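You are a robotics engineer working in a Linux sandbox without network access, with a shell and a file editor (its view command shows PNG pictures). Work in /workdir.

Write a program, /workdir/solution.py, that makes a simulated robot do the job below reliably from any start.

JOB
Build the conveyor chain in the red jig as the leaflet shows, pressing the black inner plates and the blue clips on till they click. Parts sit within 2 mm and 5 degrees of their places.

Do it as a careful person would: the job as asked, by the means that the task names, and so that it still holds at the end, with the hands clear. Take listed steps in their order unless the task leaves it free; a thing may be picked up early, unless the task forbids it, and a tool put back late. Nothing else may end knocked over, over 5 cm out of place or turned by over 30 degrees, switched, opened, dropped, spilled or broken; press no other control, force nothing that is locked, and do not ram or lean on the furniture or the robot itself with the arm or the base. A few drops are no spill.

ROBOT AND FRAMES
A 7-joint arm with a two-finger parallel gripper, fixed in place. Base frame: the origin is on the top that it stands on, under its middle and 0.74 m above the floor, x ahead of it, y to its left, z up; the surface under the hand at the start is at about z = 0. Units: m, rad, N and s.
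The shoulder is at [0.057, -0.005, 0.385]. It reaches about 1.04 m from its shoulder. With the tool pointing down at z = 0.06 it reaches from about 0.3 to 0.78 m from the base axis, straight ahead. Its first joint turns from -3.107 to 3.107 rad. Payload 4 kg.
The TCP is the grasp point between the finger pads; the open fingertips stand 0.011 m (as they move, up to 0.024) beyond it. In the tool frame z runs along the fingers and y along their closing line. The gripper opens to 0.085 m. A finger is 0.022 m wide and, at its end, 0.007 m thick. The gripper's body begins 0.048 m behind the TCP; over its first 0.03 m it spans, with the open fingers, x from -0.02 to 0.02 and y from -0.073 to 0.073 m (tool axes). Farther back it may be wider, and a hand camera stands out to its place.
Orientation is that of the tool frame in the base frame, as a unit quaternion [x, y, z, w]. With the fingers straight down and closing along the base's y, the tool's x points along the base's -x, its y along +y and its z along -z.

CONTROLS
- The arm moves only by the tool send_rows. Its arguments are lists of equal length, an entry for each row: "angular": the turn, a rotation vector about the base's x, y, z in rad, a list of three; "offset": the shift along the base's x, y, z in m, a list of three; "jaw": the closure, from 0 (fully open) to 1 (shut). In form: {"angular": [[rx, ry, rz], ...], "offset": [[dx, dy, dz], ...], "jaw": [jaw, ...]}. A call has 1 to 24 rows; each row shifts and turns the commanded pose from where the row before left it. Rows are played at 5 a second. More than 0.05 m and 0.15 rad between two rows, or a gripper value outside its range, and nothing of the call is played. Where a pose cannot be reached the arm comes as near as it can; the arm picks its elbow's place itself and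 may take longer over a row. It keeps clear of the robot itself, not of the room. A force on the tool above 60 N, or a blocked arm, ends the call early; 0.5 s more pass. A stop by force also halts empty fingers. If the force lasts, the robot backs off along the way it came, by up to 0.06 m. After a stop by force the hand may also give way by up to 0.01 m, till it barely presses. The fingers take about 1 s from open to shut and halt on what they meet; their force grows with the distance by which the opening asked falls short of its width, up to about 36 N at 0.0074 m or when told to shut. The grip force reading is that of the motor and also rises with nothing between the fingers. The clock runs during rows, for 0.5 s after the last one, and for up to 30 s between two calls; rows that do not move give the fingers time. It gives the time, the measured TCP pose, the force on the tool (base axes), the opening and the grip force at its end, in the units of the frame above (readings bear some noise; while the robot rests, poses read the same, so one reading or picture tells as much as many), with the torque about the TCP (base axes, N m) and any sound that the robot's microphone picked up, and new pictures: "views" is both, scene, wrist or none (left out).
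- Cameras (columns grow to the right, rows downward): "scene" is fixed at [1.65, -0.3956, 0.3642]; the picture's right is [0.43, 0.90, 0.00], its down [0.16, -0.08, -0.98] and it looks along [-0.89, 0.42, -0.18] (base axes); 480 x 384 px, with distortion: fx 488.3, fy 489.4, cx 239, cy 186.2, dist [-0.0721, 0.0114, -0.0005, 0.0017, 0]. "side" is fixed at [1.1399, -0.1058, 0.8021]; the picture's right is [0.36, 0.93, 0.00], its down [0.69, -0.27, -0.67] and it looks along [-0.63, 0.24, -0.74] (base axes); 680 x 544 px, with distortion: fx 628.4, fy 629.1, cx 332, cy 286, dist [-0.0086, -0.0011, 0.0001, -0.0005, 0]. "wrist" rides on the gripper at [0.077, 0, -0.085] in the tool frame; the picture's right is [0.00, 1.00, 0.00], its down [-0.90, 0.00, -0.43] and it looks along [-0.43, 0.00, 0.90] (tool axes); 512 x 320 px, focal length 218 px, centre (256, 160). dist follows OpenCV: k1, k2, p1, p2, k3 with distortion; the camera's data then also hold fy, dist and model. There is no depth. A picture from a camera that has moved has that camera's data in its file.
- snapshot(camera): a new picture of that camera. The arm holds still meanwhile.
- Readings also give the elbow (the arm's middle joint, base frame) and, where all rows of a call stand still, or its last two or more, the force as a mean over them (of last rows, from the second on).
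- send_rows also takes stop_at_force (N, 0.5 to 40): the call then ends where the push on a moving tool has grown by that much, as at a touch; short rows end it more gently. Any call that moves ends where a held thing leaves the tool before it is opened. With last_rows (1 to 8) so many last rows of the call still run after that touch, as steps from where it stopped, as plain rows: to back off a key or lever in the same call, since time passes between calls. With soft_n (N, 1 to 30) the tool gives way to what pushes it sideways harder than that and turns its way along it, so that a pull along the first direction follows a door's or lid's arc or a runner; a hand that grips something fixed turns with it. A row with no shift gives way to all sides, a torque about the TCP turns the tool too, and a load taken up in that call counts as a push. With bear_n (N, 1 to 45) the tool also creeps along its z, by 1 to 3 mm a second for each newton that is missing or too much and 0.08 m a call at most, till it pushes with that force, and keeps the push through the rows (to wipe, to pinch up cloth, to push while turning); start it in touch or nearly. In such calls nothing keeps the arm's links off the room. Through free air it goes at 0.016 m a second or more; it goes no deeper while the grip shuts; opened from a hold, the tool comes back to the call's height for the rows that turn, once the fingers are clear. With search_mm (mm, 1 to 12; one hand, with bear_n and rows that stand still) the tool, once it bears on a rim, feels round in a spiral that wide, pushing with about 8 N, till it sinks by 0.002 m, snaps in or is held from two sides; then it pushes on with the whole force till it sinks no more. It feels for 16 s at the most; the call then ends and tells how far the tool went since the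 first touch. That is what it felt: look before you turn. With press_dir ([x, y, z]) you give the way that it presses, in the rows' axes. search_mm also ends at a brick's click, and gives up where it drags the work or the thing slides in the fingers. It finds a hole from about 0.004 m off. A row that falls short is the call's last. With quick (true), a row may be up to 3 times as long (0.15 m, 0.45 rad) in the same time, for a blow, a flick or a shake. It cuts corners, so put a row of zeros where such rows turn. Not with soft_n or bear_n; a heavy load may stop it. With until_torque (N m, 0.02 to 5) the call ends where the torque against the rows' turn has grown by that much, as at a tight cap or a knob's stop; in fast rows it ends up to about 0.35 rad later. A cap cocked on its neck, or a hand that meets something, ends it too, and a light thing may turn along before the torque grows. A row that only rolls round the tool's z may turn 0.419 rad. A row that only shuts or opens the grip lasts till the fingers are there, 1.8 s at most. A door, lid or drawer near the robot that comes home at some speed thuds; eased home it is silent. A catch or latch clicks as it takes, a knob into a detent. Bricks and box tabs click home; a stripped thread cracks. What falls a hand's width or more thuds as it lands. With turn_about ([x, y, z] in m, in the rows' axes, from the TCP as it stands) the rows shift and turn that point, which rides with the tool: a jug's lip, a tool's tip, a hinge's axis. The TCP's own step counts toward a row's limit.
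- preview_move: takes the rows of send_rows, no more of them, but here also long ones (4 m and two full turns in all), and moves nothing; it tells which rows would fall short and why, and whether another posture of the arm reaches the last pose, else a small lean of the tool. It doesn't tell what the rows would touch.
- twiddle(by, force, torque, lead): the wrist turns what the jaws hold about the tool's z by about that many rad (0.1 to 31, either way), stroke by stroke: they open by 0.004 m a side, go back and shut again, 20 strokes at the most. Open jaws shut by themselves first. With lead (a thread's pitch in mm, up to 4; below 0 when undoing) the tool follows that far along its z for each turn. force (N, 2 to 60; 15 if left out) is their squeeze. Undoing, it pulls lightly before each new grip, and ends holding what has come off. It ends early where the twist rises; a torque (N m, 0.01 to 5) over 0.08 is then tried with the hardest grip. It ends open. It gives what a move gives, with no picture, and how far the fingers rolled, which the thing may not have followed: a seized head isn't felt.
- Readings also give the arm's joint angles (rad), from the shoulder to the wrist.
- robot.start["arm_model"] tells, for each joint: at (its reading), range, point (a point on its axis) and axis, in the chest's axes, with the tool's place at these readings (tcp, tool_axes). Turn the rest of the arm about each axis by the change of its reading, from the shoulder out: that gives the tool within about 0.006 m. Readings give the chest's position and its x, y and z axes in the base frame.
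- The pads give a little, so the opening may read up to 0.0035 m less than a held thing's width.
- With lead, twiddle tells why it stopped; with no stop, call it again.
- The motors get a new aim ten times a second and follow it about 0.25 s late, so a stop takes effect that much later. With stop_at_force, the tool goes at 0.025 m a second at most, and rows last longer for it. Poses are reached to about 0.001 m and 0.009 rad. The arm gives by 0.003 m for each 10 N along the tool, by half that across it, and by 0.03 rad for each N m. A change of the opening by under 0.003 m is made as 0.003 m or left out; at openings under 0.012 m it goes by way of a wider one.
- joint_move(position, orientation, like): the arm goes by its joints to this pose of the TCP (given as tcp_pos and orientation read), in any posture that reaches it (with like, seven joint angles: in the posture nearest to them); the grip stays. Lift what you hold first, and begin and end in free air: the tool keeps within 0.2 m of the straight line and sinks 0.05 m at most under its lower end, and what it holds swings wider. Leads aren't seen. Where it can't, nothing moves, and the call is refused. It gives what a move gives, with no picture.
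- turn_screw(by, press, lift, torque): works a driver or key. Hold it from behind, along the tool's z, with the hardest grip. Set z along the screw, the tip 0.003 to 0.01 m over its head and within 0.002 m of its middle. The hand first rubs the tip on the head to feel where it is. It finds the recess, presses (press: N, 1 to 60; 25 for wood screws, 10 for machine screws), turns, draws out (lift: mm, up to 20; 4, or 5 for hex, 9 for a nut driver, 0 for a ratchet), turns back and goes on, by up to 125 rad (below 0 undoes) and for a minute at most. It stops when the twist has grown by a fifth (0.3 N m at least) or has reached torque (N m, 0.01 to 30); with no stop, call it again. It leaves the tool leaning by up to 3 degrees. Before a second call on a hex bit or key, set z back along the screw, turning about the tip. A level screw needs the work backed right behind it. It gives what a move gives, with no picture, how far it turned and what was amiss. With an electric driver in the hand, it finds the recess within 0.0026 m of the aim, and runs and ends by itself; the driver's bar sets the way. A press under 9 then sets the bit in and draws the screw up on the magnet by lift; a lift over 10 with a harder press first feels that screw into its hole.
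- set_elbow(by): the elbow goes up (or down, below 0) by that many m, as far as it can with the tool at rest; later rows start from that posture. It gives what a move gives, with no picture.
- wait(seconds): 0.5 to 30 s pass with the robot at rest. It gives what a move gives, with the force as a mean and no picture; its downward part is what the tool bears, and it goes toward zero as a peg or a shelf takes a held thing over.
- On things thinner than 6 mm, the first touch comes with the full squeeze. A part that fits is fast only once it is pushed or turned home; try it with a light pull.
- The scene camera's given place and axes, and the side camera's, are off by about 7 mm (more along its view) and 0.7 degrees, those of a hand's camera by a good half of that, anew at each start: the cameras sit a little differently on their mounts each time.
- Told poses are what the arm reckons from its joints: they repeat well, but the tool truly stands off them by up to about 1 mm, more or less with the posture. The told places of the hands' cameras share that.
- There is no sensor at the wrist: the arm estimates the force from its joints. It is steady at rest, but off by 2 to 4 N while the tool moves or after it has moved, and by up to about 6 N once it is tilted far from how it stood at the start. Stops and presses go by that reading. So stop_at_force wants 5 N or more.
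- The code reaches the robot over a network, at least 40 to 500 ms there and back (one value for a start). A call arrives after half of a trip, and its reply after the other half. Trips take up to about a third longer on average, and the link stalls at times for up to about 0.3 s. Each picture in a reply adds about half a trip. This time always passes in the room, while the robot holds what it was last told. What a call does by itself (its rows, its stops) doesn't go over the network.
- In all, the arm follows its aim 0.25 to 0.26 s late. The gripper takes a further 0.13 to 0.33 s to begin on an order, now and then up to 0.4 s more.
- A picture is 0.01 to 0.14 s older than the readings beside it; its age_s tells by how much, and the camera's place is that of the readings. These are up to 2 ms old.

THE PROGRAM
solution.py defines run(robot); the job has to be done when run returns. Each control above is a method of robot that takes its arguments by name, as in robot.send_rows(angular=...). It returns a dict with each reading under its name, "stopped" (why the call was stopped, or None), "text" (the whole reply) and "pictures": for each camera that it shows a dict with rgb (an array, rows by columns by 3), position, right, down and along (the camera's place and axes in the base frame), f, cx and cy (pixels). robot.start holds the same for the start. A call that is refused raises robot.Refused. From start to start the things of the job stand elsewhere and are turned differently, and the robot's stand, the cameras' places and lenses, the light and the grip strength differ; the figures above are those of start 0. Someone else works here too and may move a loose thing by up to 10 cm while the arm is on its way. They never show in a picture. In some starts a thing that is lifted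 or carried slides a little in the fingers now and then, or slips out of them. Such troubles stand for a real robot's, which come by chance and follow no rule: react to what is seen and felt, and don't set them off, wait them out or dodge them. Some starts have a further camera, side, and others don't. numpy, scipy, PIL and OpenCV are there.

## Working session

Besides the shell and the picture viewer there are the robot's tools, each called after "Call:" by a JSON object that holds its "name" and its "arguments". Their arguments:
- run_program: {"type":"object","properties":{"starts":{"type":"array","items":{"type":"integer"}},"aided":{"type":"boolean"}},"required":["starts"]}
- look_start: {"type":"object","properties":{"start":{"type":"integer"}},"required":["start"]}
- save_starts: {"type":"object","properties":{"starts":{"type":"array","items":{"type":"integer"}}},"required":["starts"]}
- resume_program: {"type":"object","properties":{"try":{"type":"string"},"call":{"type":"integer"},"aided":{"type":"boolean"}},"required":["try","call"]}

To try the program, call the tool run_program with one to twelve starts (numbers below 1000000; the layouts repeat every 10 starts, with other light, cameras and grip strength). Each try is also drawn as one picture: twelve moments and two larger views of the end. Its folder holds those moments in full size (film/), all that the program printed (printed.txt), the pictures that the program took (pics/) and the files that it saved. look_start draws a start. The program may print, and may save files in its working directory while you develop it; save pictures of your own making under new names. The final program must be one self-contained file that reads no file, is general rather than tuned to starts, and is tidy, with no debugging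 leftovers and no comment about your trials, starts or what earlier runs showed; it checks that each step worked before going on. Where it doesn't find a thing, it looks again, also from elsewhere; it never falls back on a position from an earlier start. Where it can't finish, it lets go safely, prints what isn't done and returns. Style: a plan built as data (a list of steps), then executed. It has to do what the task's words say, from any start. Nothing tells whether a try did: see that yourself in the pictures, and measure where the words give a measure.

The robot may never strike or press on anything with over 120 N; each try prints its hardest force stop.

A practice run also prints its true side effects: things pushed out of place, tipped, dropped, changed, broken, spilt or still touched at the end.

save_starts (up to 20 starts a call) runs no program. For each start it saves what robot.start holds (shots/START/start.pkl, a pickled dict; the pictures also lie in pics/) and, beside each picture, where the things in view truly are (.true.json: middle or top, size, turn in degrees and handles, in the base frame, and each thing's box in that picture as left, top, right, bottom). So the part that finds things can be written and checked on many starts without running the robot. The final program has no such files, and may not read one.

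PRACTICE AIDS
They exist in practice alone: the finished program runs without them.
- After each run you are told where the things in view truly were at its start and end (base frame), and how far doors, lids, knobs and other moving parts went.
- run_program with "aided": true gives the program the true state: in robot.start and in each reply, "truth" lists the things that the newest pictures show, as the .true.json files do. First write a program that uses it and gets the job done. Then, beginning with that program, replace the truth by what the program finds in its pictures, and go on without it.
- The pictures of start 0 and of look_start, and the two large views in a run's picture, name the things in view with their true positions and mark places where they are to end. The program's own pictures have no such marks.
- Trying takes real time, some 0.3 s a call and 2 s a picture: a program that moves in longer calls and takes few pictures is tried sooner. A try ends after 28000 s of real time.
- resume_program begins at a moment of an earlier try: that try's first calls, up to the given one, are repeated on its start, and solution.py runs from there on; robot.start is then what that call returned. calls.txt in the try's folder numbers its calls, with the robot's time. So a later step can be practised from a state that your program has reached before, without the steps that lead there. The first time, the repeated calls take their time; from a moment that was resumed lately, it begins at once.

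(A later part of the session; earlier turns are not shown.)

View /workdir/tmp/s0.png

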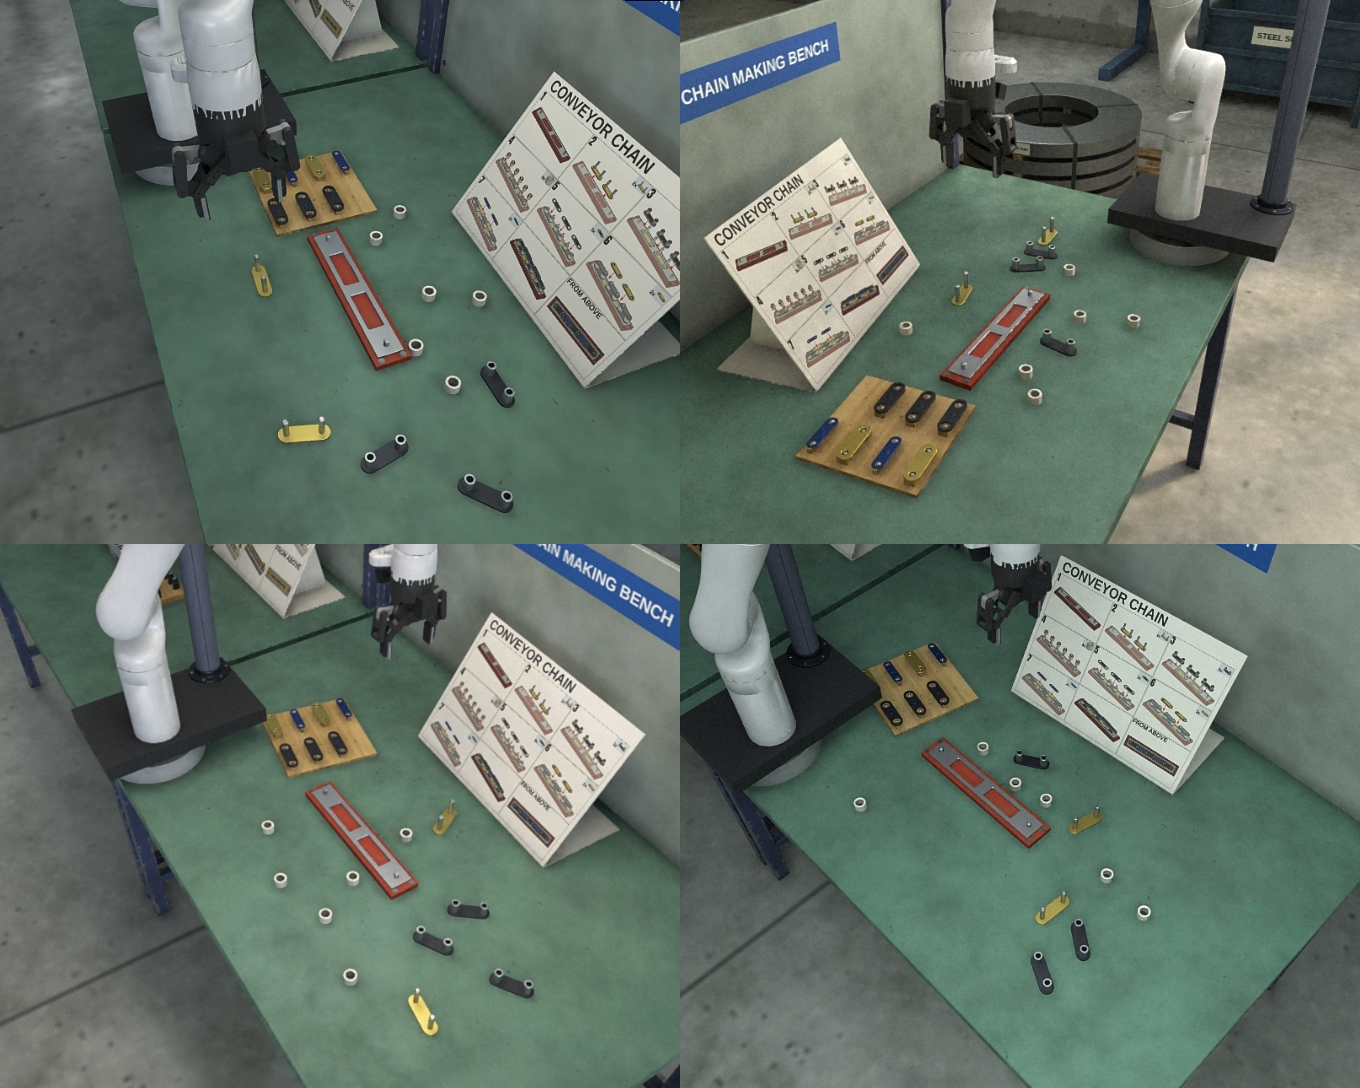

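View /workdir/tmp/s1.png

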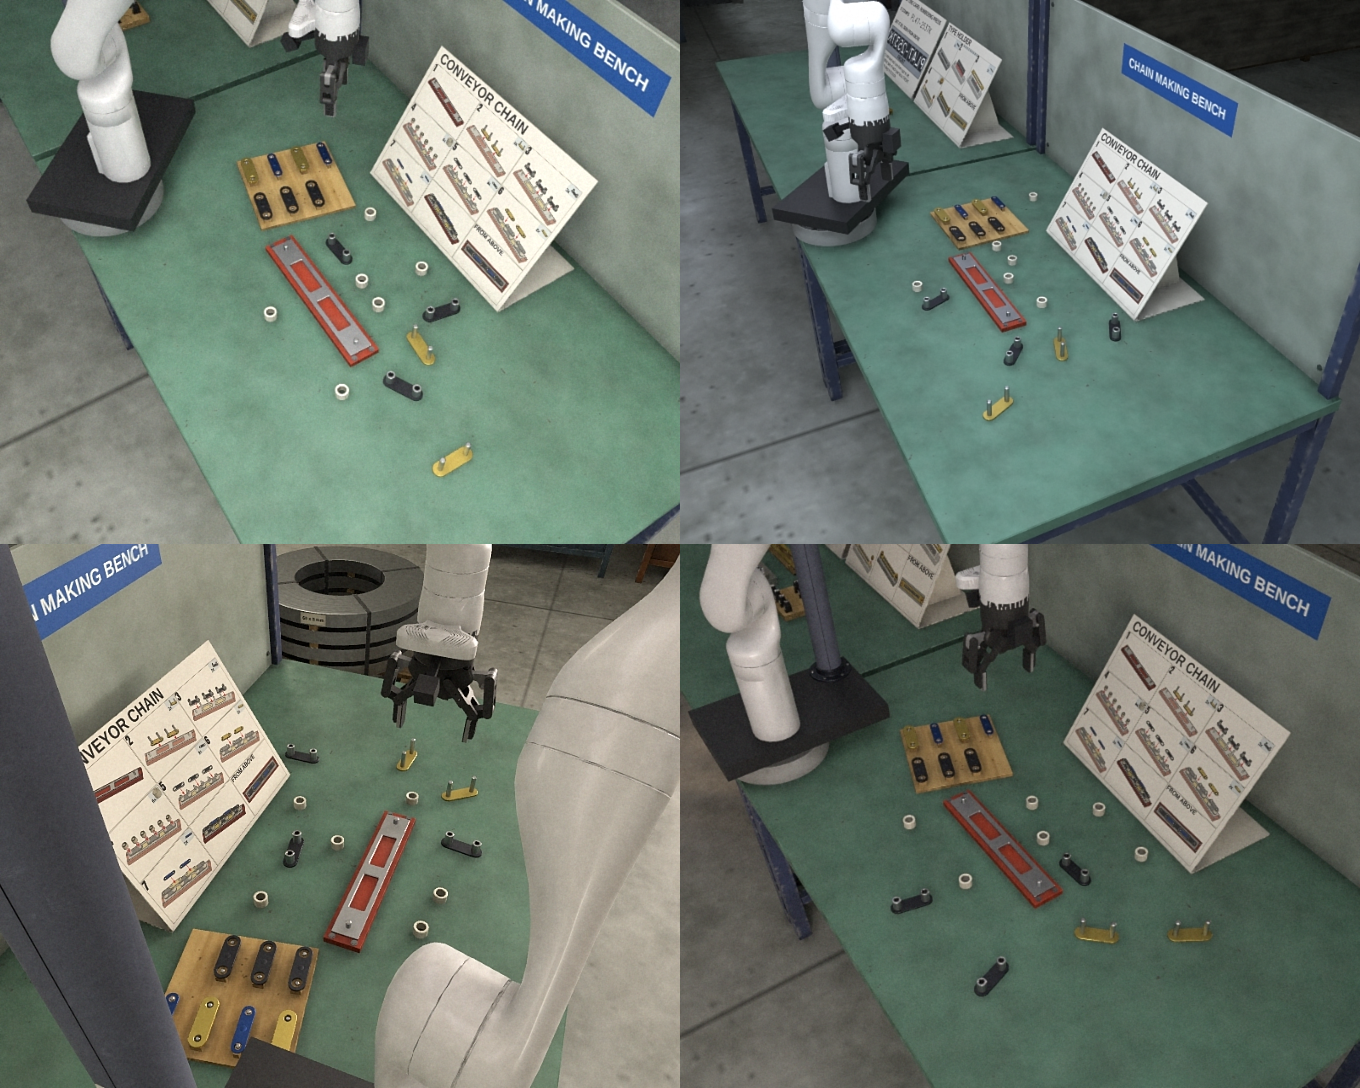

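View /workdir/tmp/s2.png

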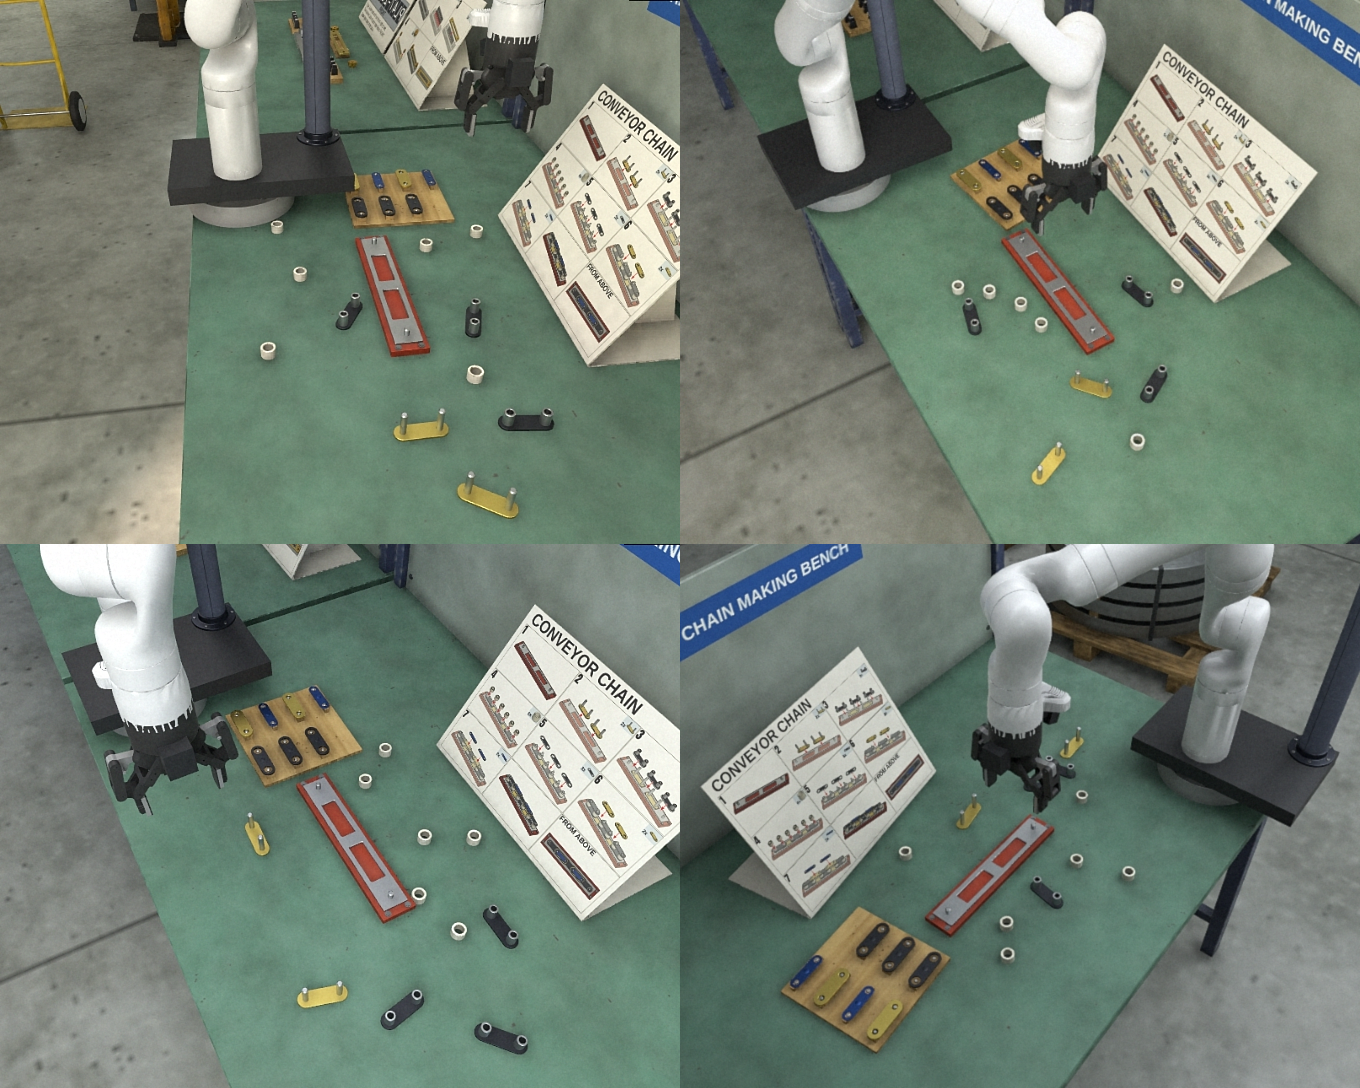

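View /workdir/tmp/w.png

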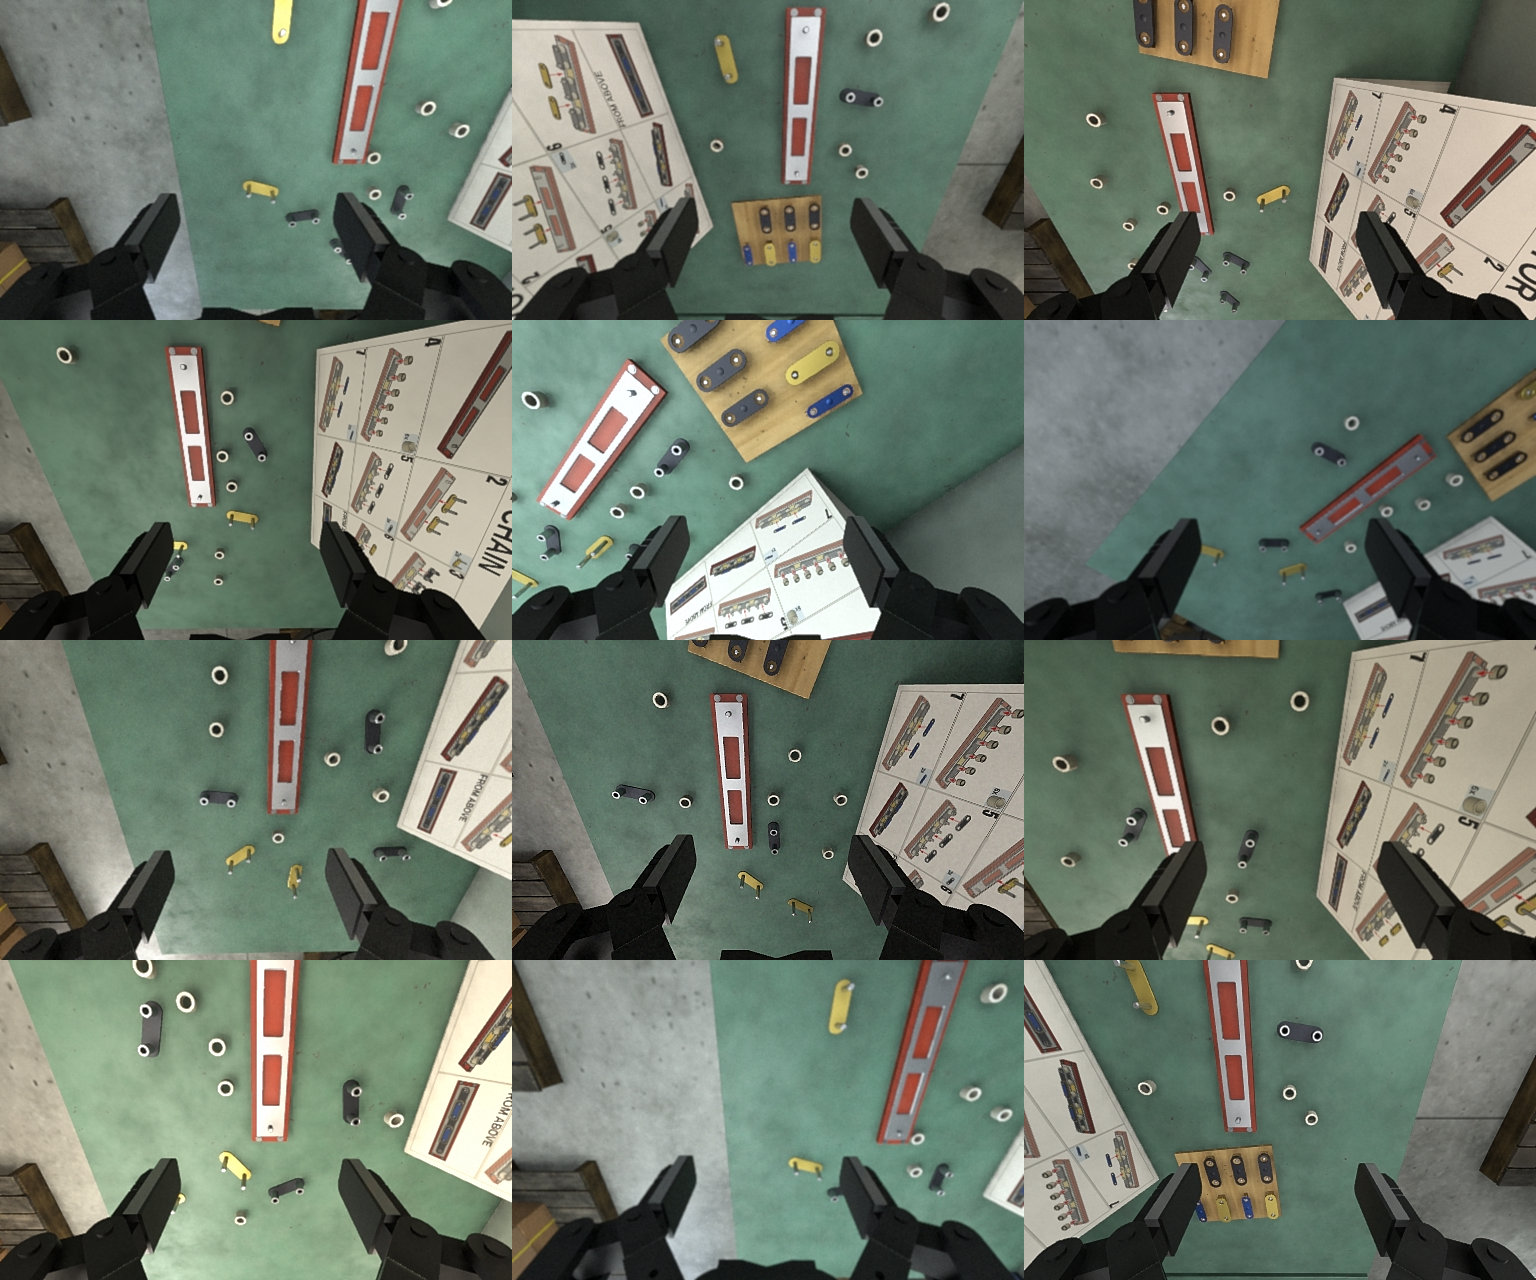

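```bash
cd /workdir; python3 - <<'E'
import json,pickle
import numpy as np
for i in range(20):
    th={}
    for c in ['scene','side','wrist']:
        for t in json.load(open(f'shots/{i}/pics/000_{c}.true.json'))['things']:
            th[(t['name'],tuple(t['centre']))]=t
    print('---',i,len(th))
    by={}
    for (n,c),t in sorted(th.items()):
        by.setdefault(n,[]).append(f"({c[0]:.3f},{c[1]:.3f},{c[2]:.3f},r{np.hypot(c[0],c[1]):.2f},{t['yaw']:.0f})")
    if i<10 or i in(10,11,14,15):
        for n,v in by.items(): print('  ',n,' '.join(v))
    else: print(list(by))
E
```

```text
--- 0 16
   bush link (0.747,0.313,0.012,r0.81,0) (0.787,0.109,0.012,r0.79,100) (0.886,0.210,0.012,r0.91,41)
   inner plate (0.272,0.124,0.020,r0.30,-1)
   nylon roller (0.346,0.341,0.008,r0.49,-15) (0.395,0.270,0.008,r0.48,-117) (0.549,0.299,0.008,r0.63,109) (0.589,0.372,0.008,r0.70,-138) (0.642,0.228,0.008,r0.68,-166) (0.723,0.249,0.008,r0.76,-95)
   outer plate (0.166,0.126,0.020,r0.21,-1) (0.169,0.236,0.020,r0.29,-1)
   pin link (0.414,0.047,0.020,r0.42,176) (0.715,0.018,0.020,r0.72,-107)
   push-on clip (0.168,0.181,0.019,r0.25,-1) (0.170,0.291,0.019,r0.34,-1)
--- 1 16
   bush link (0.200,-0.246,0.012,r0.32,-82) (0.265,-0.245,0.012,r0.36,123) (0.479,-0.077,0.012,r0.49,81)
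   inner plate (0.736,-0.139,0.020,r0.75,-174)
   nylon roller (0.242,-0.161,0.008,r0.29,127) (0.352,0.017,0.008,r0.35,55) (0.386,-0.076,0.008,r0.39,100) (0.568,-0.342,0.008,r0.66,33) (0.577,-0.093,0.008,r0.58,-155) (0.627,-0.051,0.008,r0.63,38)
   outer plate (0.842,-0.128,0.020,r0.85,-174) (0.853,-0.238,0.020,r0.89,-174)
   pin link (0.127,-0.264,0.020,r0.29,-176) (0.417,-0.313,0.020,r0.52,-168)
   push-on clip (0.847,-0.183,0.019,r0.87,-174) (0.858,-0.293,0.019,r0.91,-174)
--- 2 16
   bush link (0.698,0.307,0.012,r0.76,51) (0.718,0.215,0.012,r0.75,29) (0.852,0.275,0.012,r0.90,-147)
   inner plate (0.192,0.226,0.020,r0.30,-11)
   nylon roller (0.339,0.096,0.008,r0.35,134) (0.466,0.055,0.008,r0.47,55) (0.496,0.313,0.008,r0.59,-98) (0.531,0.169,0.008,r0.56,13) (0.576,0.084,0.008,r0.58,100) (0.703,0.055,0.008,r0.71,96)
   outer plate (0.088,0.246,0.020,r0.26,-11) (0.109,0.354,0.020,r0.37,-11)
   pin link (0.503,0.402,0.020,r0.64,117) (0.818,0.119,0.020,r0.83,171)
   push-on clip (0.098,0.300,0.019,r0.32,-11) (0.119,0.408,0.019,r0.42,-11)
--- 3 16
   bush link (0.413,0.355,0.012,r0.54,-149) (0.747,0.046,0.012,r0.75,-28) (0.751,0.137,0.012,r0.76,144)
   inner plate (0.128,0.225,0.020,r0.26,-13)
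   nylon roller (0.258,0.039,0.008,r0.26,-105) (0.324,0.304,0.008,r0.44,-5) (0.434,0.289,0.008,r0.52,-68) (0.504,0.304,0.008,r0.59,-144) (0.698,0.264,0.008,r0.75,-26) (0.794,0.255,0.008,r0.83,-5)
   outer plate (0.025,0.250,0.020,r0.25,-13) (0.050,0.357,0.020,r0.36,-13)
   pin link (0.590,0.324,0.020,r0.67,-102) (0.675,0.146,0.020,r0.69,-94)
   push-on clip (0.038,0.303,0.019,r0.31,-13) (0.063,0.410,0.019,r0.41,-13)
--- 4 16
   bush link (0.494,-0.032,0.012,r0.50,137) (0.669,-0.301,0.012,r0.73,-17) (0.711,-0.129,0.012,r0.72,34)
   inner plate (0.322,0.031,0.020,r0.32,-58)
   nylon roller (0.407,-0.211,0.008,r0.46,-142) (0.535,0.071,0.008,r0.54,152) (0.554,-0.098,0.008,r0.56,-48) (0.570,-0.337,0.008,r0.66,8) (0.595,-0.144,0.008,r0.61,-54) (0.659,-0.042,0.008,r0.66,-45)
   outer plate (0.266,0.121,0.020,r0.29,-58) (0.359,0.179,0.020,r0.40,-58)
   pin link (0.686,-0.214,0.020,r0.72,130) (0.771,-0.415,0.020,r0.88,-135)
   push-on clip (0.312,0.150,0.019,r0.35,-58) (0.406,0.208,0.019,r0.46,-58)
--- 5 16
   bush link (0.393,-0.230,0.012,r0.46,-116) (0.620,-0.342,0.012,r0.71,-90) (0.803,-0.193,0.012,r0.83,-75)
   inner plate (0.338,0.036,0.020,r0.34,-45)
   nylon roller (0.332,-0.196,0.008,r0.39,44) (0.447,0.031,0.008,r0.45,-104) (0.455,0.307,0.008,r0.55,-85) (0.505,-0.017,0.008,r0.51,-82) (0.522,-0.093,0.008,r0.53,-111) (0.625,-0.158,0.008,r0.64,-62)
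   outer plate (0.263,0.111,0.020,r0.29,-45) (0.340,0.189,0.020,r0.39,-45)
   pin link (0.645,-0.503,0.020,r0.82,-112) (0.709,-0.293,0.020,r0.77,-67)
   push-on clip (0.301,0.150,0.019,r0.34,-45) (0.379,0.228,0.019,r0.44,-45)
--- 6 16
   bush link (0.503,0.334,0.012,r0.60,-170) (0.623,0.061,0.012,r0.63,84) (0.760,0.430,0.012,r0.87,-88)
   inner plate (0.277,0.222,0.020,r0.35,11)
   nylon roller (0.379,0.337,0.008,r0.51,-149) (0.416,0.080,0.008,r0.42,-8) (0.494,0.068,0.008,r0.50,-113) (0.546,0.268,0.008,r0.61,0) (0.619,0.373,0.008,r0.72,117) (0.710,0.178,0.008,r0.73,58)
   outer plate (0.152,0.310,0.020,r0.35,11) (0.172,0.202,0.020,r0.27,11)
   pin link (0.765,0.096,0.020,r0.77,-52) (0.830,0.222,0.020,r0.86,-5)
   push-on clip (0.141,0.364,0.019,r0.39,11) (0.162,0.256,0.019,r0.30,11)
--- 7 16
   bush link (0.524,0.035,0.012,r0.53,-103) (0.628,0.313,0.012,r0.70,-176) (0.729,0.067,0.012,r0.73,-72)
   inner plate (0.248,0.209,0.020,r0.32,-19)
   nylon roller (0.355,0.125,0.008,r0.38,12) (0.445,0.348,0.008,r0.56,123) (0.533,0.311,0.008,r0.62,-139) (0.533,0.444,0.008,r0.69,51) (0.539,0.136,0.008,r0.56,120) (0.668,0.435,0.008,r0.80,-20)
   outer plate (0.148,0.244,0.020,r0.29,-19) (0.184,0.348,0.020,r0.39,-19)
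   pin link (0.759,0.258,0.020,r0.80,46) (0.847,0.387,0.020,r0.93,58)
   push-on clip (0.166,0.296,0.019,r0.34,-19) (0.203,0.400,0.019,r0.45,-19)
--- 8 16
   bush link (0.400,0.159,0.012,r0.43,-32) (0.447,0.353,0.012,r0.57,160) (0.657,0.357,0.012,r0.75,-98)
   inner plate (0.101,0.230,0.020,r0.25,-2)
   nylon roller (0.130,0.064,0.008,r0.14,-101) (0.204,0.438,0.008,r0.48,52) (0.234,0.331,0.008,r0.41,-52) (0.287,0.092,0.008,r0.30,-83) (0.471,0.023,0.008,r0.47,-165) (0.565,0.315,0.008,r0.65,-62)
   outer plate (-0.004,0.234,0.020,r0.23,-2) (-0.001,0.344,0.020,r0.34,-2)
   pin link (0.649,0.213,0.020,r0.68,89) (0.763,0.265,0.020,r0.81,55)
   push-on clip (-0.003,0.289,0.019,r0.29,-2) (0.001,0.399,0.019,r0.40,-2)
--- 9 16
   bush link (0.481,0.066,0.012,r0.49,164) (0.588,0.364,0.012,r0.69,-170) (0.765,0.271,0.012,r0.81,117)
   inner plate (0.276,0.240,0.020,r0.37,8)
   nylon roller (0.408,0.076,0.008,r0.42,-154) (0.447,0.122,0.008,r0.46,61) (0.502,0.158,0.008,r0.53,149) (0.561,0.166,0.008,r0.59,-32) (0.614,0.436,0.008,r0.75,78) (0.840,0.180,0.008,r0.86,-143)
   outer plate (0.156,0.335,0.020,r0.37,8) (0.171,0.226,0.020,r0.28,8)
   pin link (0.713,0.174,0.020,r0.73,40) (0.800,0.035,0.020,r0.80,112)
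   push-on clip (0.148,0.389,0.019,r0.42,8) (0.163,0.280,0.019,r0.32,8)
--- 10 16
   bush link (0.747,0.313,0.012,r0.81,0) (0.787,0.109,0.012,r0.79,100) (0.886,0.210,0.012,r0.91,41)
   inner plate (0.272,0.124,0.020,r0.30,-1)
   nylon roller (0.346,0.341,0.008,r0.49,-15) (0.395,0.270,0.008,r0.48,-117) (0.549,0.299,0.008,r0.63,109) (0.589,0.372,0.008,r0.70,-138) (0.642,0.228,0.008,r0.68,-166) (0.723,0.249,0.008,r0.76,-95)
   outer plate (0.166,0.126,0.020,r0.21,-1) (0.169,0.236,0.020,r0.29,-1)
   pin link (0.414,0.047,0.020,r0.42,176) (0.715,0.018,0.020,r0.72,-107)
   push-on clip (0.168,0.181,0.019,r0.25,-1) (0.170,0.291,0.019,r0.34,-1)
--- 11 16
   bush link (0.200,-0.247,0.012,r0.32,-82) (0.265,-0.245,0.012,r0.36,123) (0.479,-0.077,0.012,r0.49,81)
   inner plate (0.736,-0.139,0.020,r0.75,-174)
   nylon roller (0.242,-0.161,0.008,r0.29,127) (0.352,0.017,0.008,r0.35,55) (0.386,-0.076,0.008,r0.39,100) (0.567,-0.342,0.008,r0.66,33) (0.577,-0.093,0.008,r0.58,-155) (0.627,-0.052,0.008,r0.63,38)
   outer plate (0.842,-0.129,0.020,r0.85,-174) (0.853,-0.238,0.020,r0.89,-174)
   pin link (0.127,-0.264,0.020,r0.29,-176) (0.417,-0.313,0.020,r0.52,-168)
   push-on clip (0.847,-0.183,0.019,r0.87,-174) (0.858,-0.293,0.019,r0.91,-174)
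--- 12 16
['bush link', 'inner plate', 'nylon roller', 'outer plate', 'pin link', 'push-on clip']
--- 13 16
['bush link', 'inner plate', 'nylon roller', 'outer plate', 'pin link', 'push-on clip']
--- 14 16
   bush link (0.494,-0.032,0.012,r0.50,137) (0.669,-0.301,0.012,r0.73,-17) (0.711,-0.130,0.012,r0.72,34)
   inner plate (0.322,0.031,0.020,r0.32,-58)
   nylon roller (0.407,-0.211,0.008,r0.46,-142) (0.535,0.070,0.008,r0.54,152) (0.553,-0.098,0.008,r0.56,-48) (0.570,-0.337,0.008,r0.66,8) (0.595,-0.145,0.008,r0.61,-54) (0.659,-0.043,0.008,r0.66,-45)
   outer plate (0.266,0.121,0.020,r0.29,-58) (0.359,0.179,0.020,r0.40,-58)
   pin link (0.686,-0.215,0.020,r0.72,130) (0.771,-0.415,0.020,r0.88,-135)
   push-on clip (0.313,0.150,0.019,r0.35,-58) (0.406,0.208,0.019,r0.46,-58)
--- 15 16
   bush link (0.393,-0.230,0.012,r0.46,-116) (0.620,-0.342,0.012,r0.71,-90) (0.803,-0.193,0.012,r0.83,-75)
   inner plate (0.338,0.036,0.020,r0.34,-45)
   nylon roller (0.332,-0.196,0.008,r0.39,44) (0.447,0.031,0.008,r0.45,-104) (0.455,0.307,0.008,r0.55,-85) (0.505,-0.017,0.008,r0.51,-82) (0.522,-0.093,0.008,r0.53,-111) (0.625,-0.158,0.008,r0.64,-62)
   outer plate (0.263,0.111,0.020,r0.29,-45) (0.340,0.189,0.020,r0.39,-45)
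   pin link (0.645,-0.503,0.020,r0.82,-112) (0.709,-0.293,0.020,r0.77,-67)
   push-on clip (0.301,0.150,0.019,r0.34,-45) (0.379,0.228,0.019,r0.44,-45)
--- 16 16
['bush link', 'inner plate', 'nylon roller', 'outer plate', 'pin link', 'push-on clip']
--- 17 16
['bush link', 'inner plate', 'nylon roller', 'outer plate', 'pin link', 'push-on clip']
--- 18 16
['bush link', 'inner plate', 'nylon roller', 'outer plate', 'pin link', 'push-on clip']
--- 19 16
['bush link', 'inner plate', 'nylon roller', 'outer plate', 'pin link', 'push-on clip']
```

Call:
{"name": "look_start", "arguments": {"start": 8}}

```text
t: 0.0
tcp_pos: [0.2684, 0.419, 0.2515]
orientation: [0.0, 1.0, 0.001, 0.0]
ft_force: [0.0, 0.0, 0.0]
torque: [0.0, 0.0, 0.0]
finger_gap: 0.0852
gripper_force: 0.1
joint angles: [1.012, 0.541, -0.14, 1.665, 0.089, 0.939, 1.955]
elbow: [0.1788, 0.1799, 0.7459]
chest position: [0.0, -0.0001, 0.3849]
chest axes: [[1.0, 0.0, 0.0], [0.0, 1.0, 0.0], [0.0, 0.0, 1.0]]
pictures: runs/002_start8/pics/000_scene.png, runs/002_start8/pics/000_wrist.png, runs/002_start8/pics/000_side.png
```

View /workdir/runs/002_start8/pics/000_side.png

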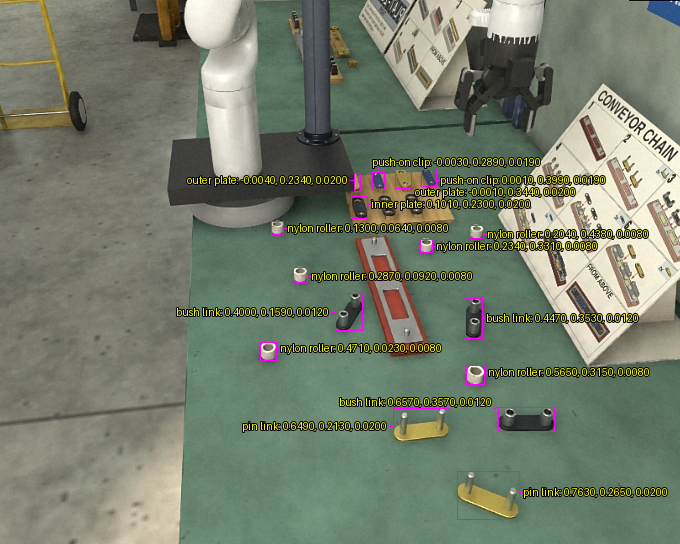

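```bash
cd /workdir; python3 -c "
import cv2,numpy as np
ims=[cv2.imread(f'shots/{i}/pics/000_scene.png') for i in range(12)]
print([i.shape for i in ims])
ims=[cv2.resize(i,(480,384)) for i in ims]
cv2.imwrite('tmp/w.png',np.vstack([np.hstack(ims[i:i+3]) for i in range(0,12,3)]))
"
```

```text
[(384, 480, 3), (384, 480, 3), (384, 480, 3), (384, 480, 3), (384, 480, 3), (384, 480, 3), (384, 480, 3), (384, 480, 3), (384, 480, 3), (384, 480, 3), (384, 480, 3), (384, 480, 3)]
```

View /workdir/tmp/w.png

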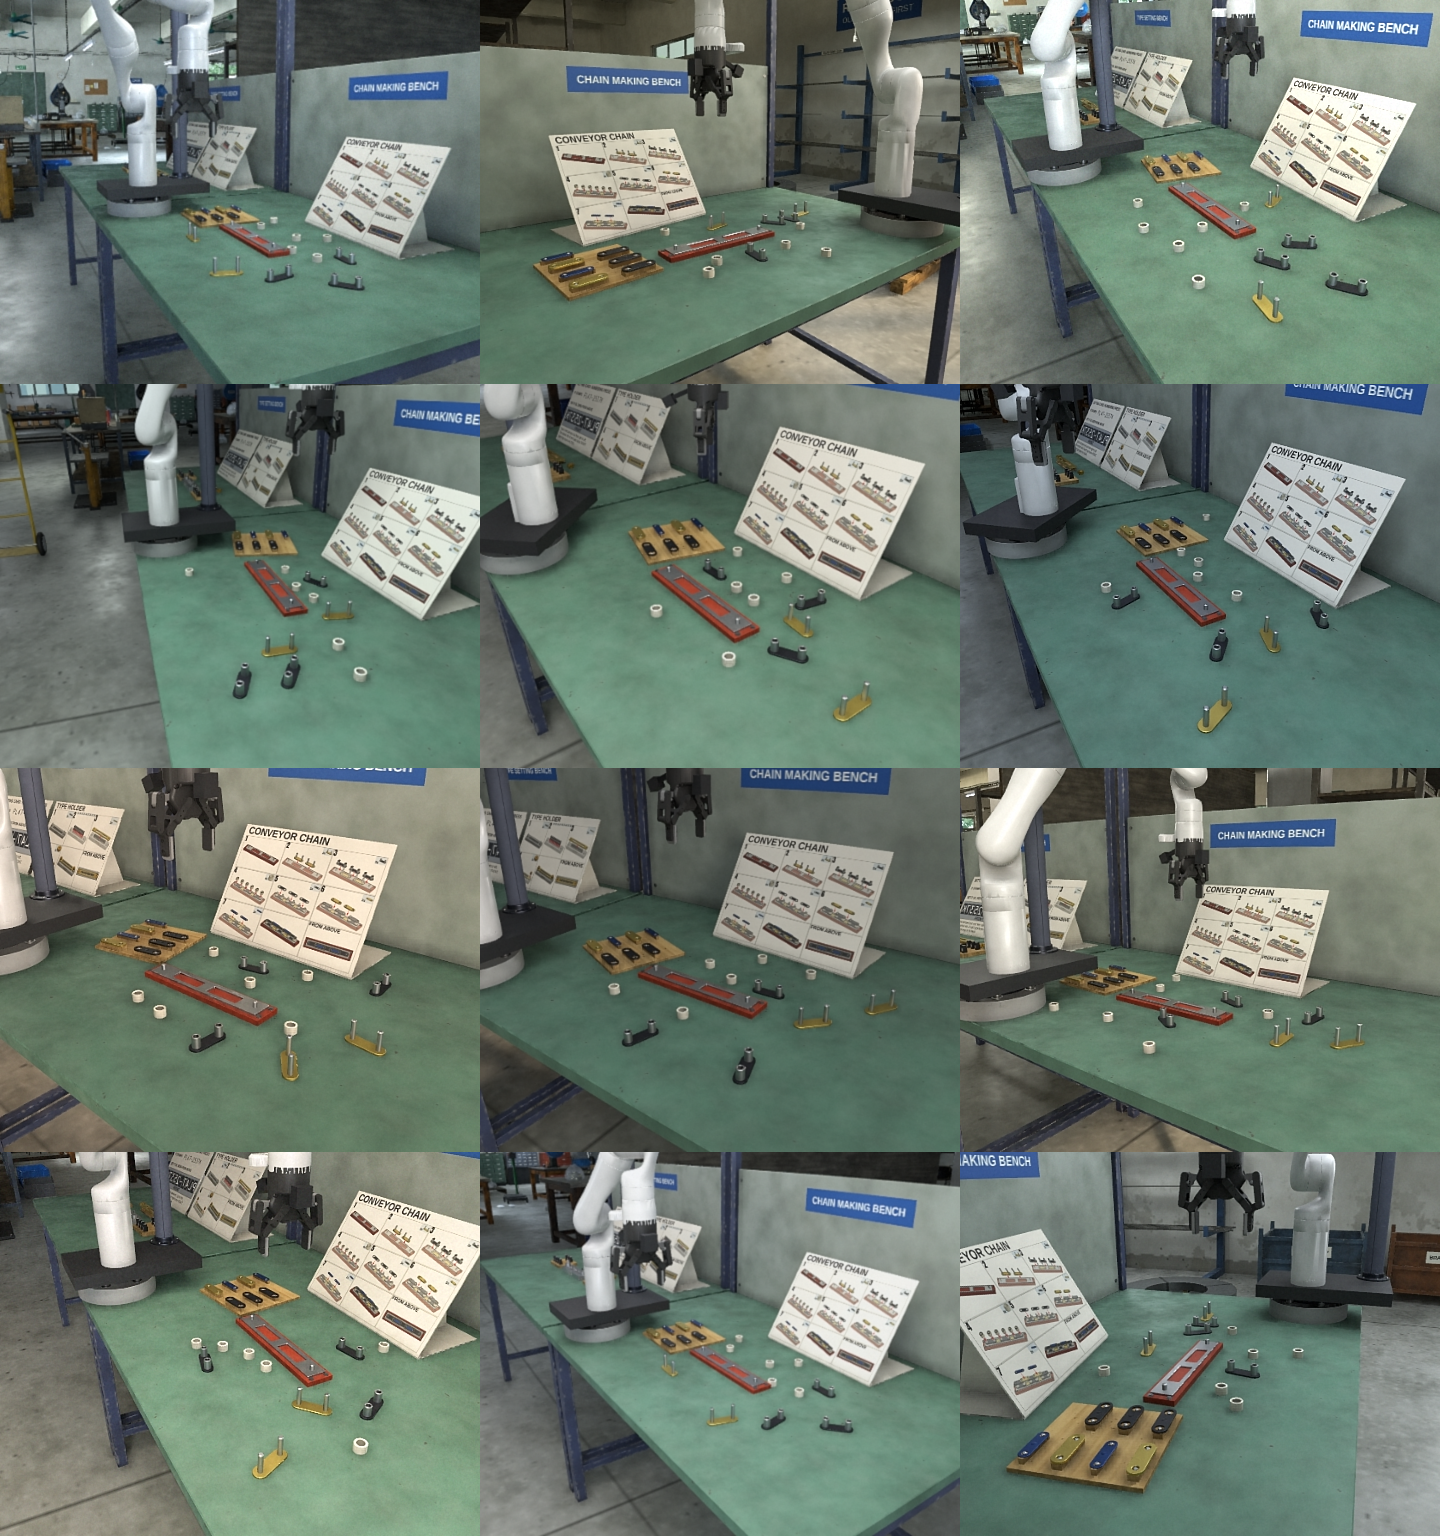

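```bash
cd /workdir; cat > solution.py <<'E'
import os, pickle, time, sys
import numpy as np
from scipy.spatial.transform import Rotation as Rot

def down(yaw, pitch=0.0):
    return Rot.from_euler('z', yaw) * Rot.from_quat([0,1,0,0]) * Rot.from_euler('y', pitch)

def run(robot):
    print(os.getcwd(), os.listdir('.'), os.path.exists('/workdir/shots'), os.cpu_count(), sys.version)
    print([a for a in dir(robot) if not a.startswith('_')])
    log=[]
    st={'r':robot.start}
    def go(p,R,jaw=0.0,views='wrist',tag=''):
        r=st['r']
        p0=np.array(r['tcp_pos']);R0=Rot.from_quat(r['orientation'])
        d=np.array(p)-p0; w=(R*R0.inv()).as_rotvec()
        n=int(max(1,np.ceil(np.linalg.norm(d)/0.04),np.ceil(np.linalg.norm(w)/0.14)))
        r=robot.send_rows(angular=[(w/n).tolist()]*n+[[0,0,0]],offset=[(d/n).tolist()]*n+[[0,0,0]],jaw=[jaw]*(n+1),views=views)
        st['r']=r
        print(tag,'goal',np.round(p,4),'err',np.round((np.array(r['tcp_pos'])-p)*1000,2),np.round((Rot.from_quat(r['orientation'])*R.inv()).as_rotvec(),4),r['stopped'],r['t'])
        log.append((tag,dict(r)))
        return r
    r=go([0.5,0.17,0.2],down(0),tag='jig high')
    print(r['text']); print(r.keys())
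    go([0.5,0.17,0.10],down(0),tag='jig')
    go([0.45,0.17,0.06],down(0),tag='jig')
    go([0.62,0.17,0.06],down(0),tag='jig')
    go([0.55,0.17,0.06],down(0,0.44),tag='jig')
    go([0.55,0.17,0.15],down(0,0.44),tag='jig')
    go([0.43,0.047,0.08],down(0),tag='pin')
    go([0.414,0.047,0.05],down(1.57),tag='pin')
    go([0.414,0.047,0.12],down(1.57),tag='pin',views='none')
    go([0.40,0.27,0.10],down(0),tag='roller')
    go([0.42,0.27,0.04],down(0),tag='roller')
    go([0.40,0.27,0.12],down(0),tag='roller',views='none')
    go([0.32,0.18,0.12],down(0),tag='board')
    go([0.31,0.18,0.055],down(0),tag='board')
    go([0.31,0.25,0.10],down(0),tag='board')
    go([0.21,0.27,0.055],down(0),tag='board')
    go([0.3,0.27,0.2],down(0),tag='board')
    go([0.75,0.11,0.15],down(0),tag='bush')
    go([0.78,0.11,0.06],down(0,0.3),tag='bush')
    go([0.6,0.11,0.2],down(0),tag='up')
    for j in [0.2,0.4,0.5,0.6,0.7,0.8,0.9,1.0]:
        r=robot.send_rows(angular=[[0,0,0]]*3,offset=[[0,0,0]]*3,jaw=[j]*3,views='wrist' if j in(0.7,1.0) else 'none')
        print(j,r['finger_gap'],r['gripper_force'],r['t'])
        log.append(('jaw',dict(r)))
    r=robot.preview_move(angular=[[0,0,0]]*2,offset=[[-0.47,-0.046,0],[0,0,-0.18]],jaw=[0,0])
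    print(r)
    pickle.dump(log,open('log.pkl','wb'))
E
```

```text
(no output)
```

Call:
{"name": "run_program", "arguments": {"starts": [0], "aided": true}}

```text
start 0: the program ran to its end; ended at 49 s after 29 calls; force stops 0; side effects: none; picture: runs/003_start0/film.png
truly, at the start (base frame, m): pin link middle [0.414, 0.047, 0.02], turned 176.0 degrees; outer plate middle [0.166, 0.126, 0.02], turned -1.0 degrees; pin link middle [0.715, 0.018, 0.02], turned -107.0 degrees; outer plate middle [0.169, 0.236, 0.02], turned -1.0 degrees; bush link middle [0.747, 0.313, 0.012], turned 0.0 degrees; bush link middle [0.787, 0.109, 0.012], turned 100.0 degrees; bush link middle [0.886, 0.21, 0.012], turned 41.0 degrees; nylon roller middle [0.395, 0.27, 0.008], turned -117.0 degrees; nylon roller middle [0.346, 0.341, 0.008], turned -15.0 degrees; nylon roller middle [0.642, 0.228, 0.008], turned -166.0 degrees; nylon roller middle [0.723, 0.249, 0.008], turned -95.0 degrees; nylon roller middle [0.549, 0.299, 0.008], turned 109.0 degrees; nylon roller middle [0.589, 0.372, 0.008], turned -138.0 degrees; push-on clip middle [0.168, 0.181, 0.019], turned -1.0 degrees; push-on clip middle [0.17, 0.291, 0.019], turned -1.0 degrees; inner plate middle [0.272, 0.124, 0.02], turned -1.0 degrees
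truly, at the end (base frame, m): pin link middle [0.414, 0.047, 0.02], turned 176.0 degrees; outer plate middle [0.166, 0.126, 0.02], turned -1.0 degrees; pin link middle [0.715, 0.018, 0.02], turned -107.0 degrees; outer plate middle [0.169, 0.236, 0.02], turned -1.0 degrees; bush link middle [0.747, 0.313, 0.012], turned 0.0 degrees; bush link middle [0.787, 0.109, 0.012], turned 100.0 degrees; bush link middle [0.886, 0.21, 0.012], turned 41.0 degrees; nylon roller middle [0.395, 0.27, 0.008], turned -117.0 degrees; nylon roller middle [0.346, 0.341, 0.008], turned -15.0 degrees; nylon roller middle [0.642, 0.228, 0.008], turned -166.0 degrees; nylon roller middle [0.723, 0.249, 0.008], turned -95.0 degrees; nylon roller middle [0.549, 0.299, 0.008], turned 109.0 degrees; nylon roller middle [0.589, 0.372, 0.008], turned -138.0 degrees; push-on clip middle [0.168, 0.181, 0.019], turned -1.0 degrees; push-on clip middle [0.17, 0.291, 0.019], turned -1.0 degrees; inner plate middle [0.272, 0.124, 0.02], turned -1.0 degrees
2 (row 1: joint 4 at its end (1 is at the shoulder); short by 0.113 m and 0.0 rad; no clear posture reaches the last pose from here; it does with the tool turned by [-0.367, 0.367, 0.0] rad about the base axes)', 'truth': [{'name': 'pin link', 'centre': [0.414, 0.047, 0.02], 'size': [0.075, 0.025, 0.04], 'yaw': 176.0, 'tilt': 0, 'foot_top_z': [0.0, 0.04]}, {'name': 'outer plate', 'centre': [0.166, 0.126, 0.02], 'size': [0.075, 0.025, 0.004], 'yaw': -1.0, 'tilt': 0, 'foot_top_z': [0.018, 0.022]}, {'name': 'pin link', 'centre': [0.715, 0.018, 0.02], 'size': [0.075, 0.025, 0.04], 'yaw': -107.0, 'tilt': 0, 'foot_top_z': [0.0, 0.04]}, {'name': 'outer plate', 'centre': [0.169, 0.236, 0.02], 'size': [0.075, 0.025, 0.004], 'yaw': -1.0, 'tilt': 0, 'foot_top_z':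 [0.018, 0.022]}, {'name': 'bush link', 'centre': [0.747, 0.313, 0.012], 'size': [0.075, 0.025, 0.024], 'yaw': 0.0, 'tilt': 0, 'foot_top_z': [0.0, 0.024]}, {'name': 'bush link', 'centre': [0.787, 0.109, 0.012], 'size': [0.075, 0.025, 0.024], 'yaw': 100.0, 'tilt': 0, 'foot_top_z': [0.0, 0.024]}, {'name': 'bush link', 'centre': [0.886, 0.21, 0.012], 'size': [0.075, 0.025, 0.024], 'yaw': 41.0, 'tilt': 0, 'foot_top_z': [0.0, 0.024]}, {'name': 'nylon roller', 'centre': [0.395, 0.27, 0.008], 'size': [0.023, 0.023, 0.016], 'yaw': -117.0, 'tilt': 0, 'foot_top_z': [0.0, 0.016]}, {'name': 'nylon roller', 'centre': [0.346, 0.341, 0.008], 'size': [0.023, 0.023, 0.016], 'yaw': -15.0, 'tilt': 0, 'foot_top_z': [0.0, 0.016]}, {'name': 'nylon roller', 'centre': [0.642, 0.228, 0.008], 'size': [0.023, 0.023, 0.016], 'yaw': -166.0, 'tilt': 0, 'foot_top_z': [0.0, 0.016]}, {'name': 'nylon roller', 'centre': [0.723, 0.249, 0.008], 'size': [0.023, 0.023, 0.016], 'yaw': -95.0, 'tilt': 0, 'foot_top_z': [0.0, 0.016]}, {'name': 'nylon roller', 'centre': [0.549, 0.299, 0.008], 'size': [0.023, 0.023, 0.016], 'yaw': 109.0, 'tilt': 0, 'foot_top_z': [0.0, 0.016]}, {'name': 'nylon roller', 'centre': [0.589, 0.372, 0.008], 'size': [0.023, 0.023, 0.016], 'yaw': -138.0, 'tilt': 0, 'foot_top_z': [0.0, 0.016]}, {'name': 'push-on clip', 'centre': [0.168, 0.181, 0.019], 'size': [0.069, 0.019, 0.002], 'yaw': -1.0, 'tilt': 0, 'foot_top_z': [0.018, 0.02]}, {'name': 'push-on clip', 'centre': [0.17, 0.291, 0.019], 'size': [0.069, 0.019, 0.002], 'yaw': -1.0, 'tilt': 0, 'foot_top_z': [0.018, 0.02]}, {'name': 'inner plate', 'centre': [0.272, 0.124, 0.02], 'size': [0.075, 0.025, 0.004], 'yaw': -1.0, 'tilt': 0, 'foot_top_z': [0.018, 0.022]}], 'pictures': {}}
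```

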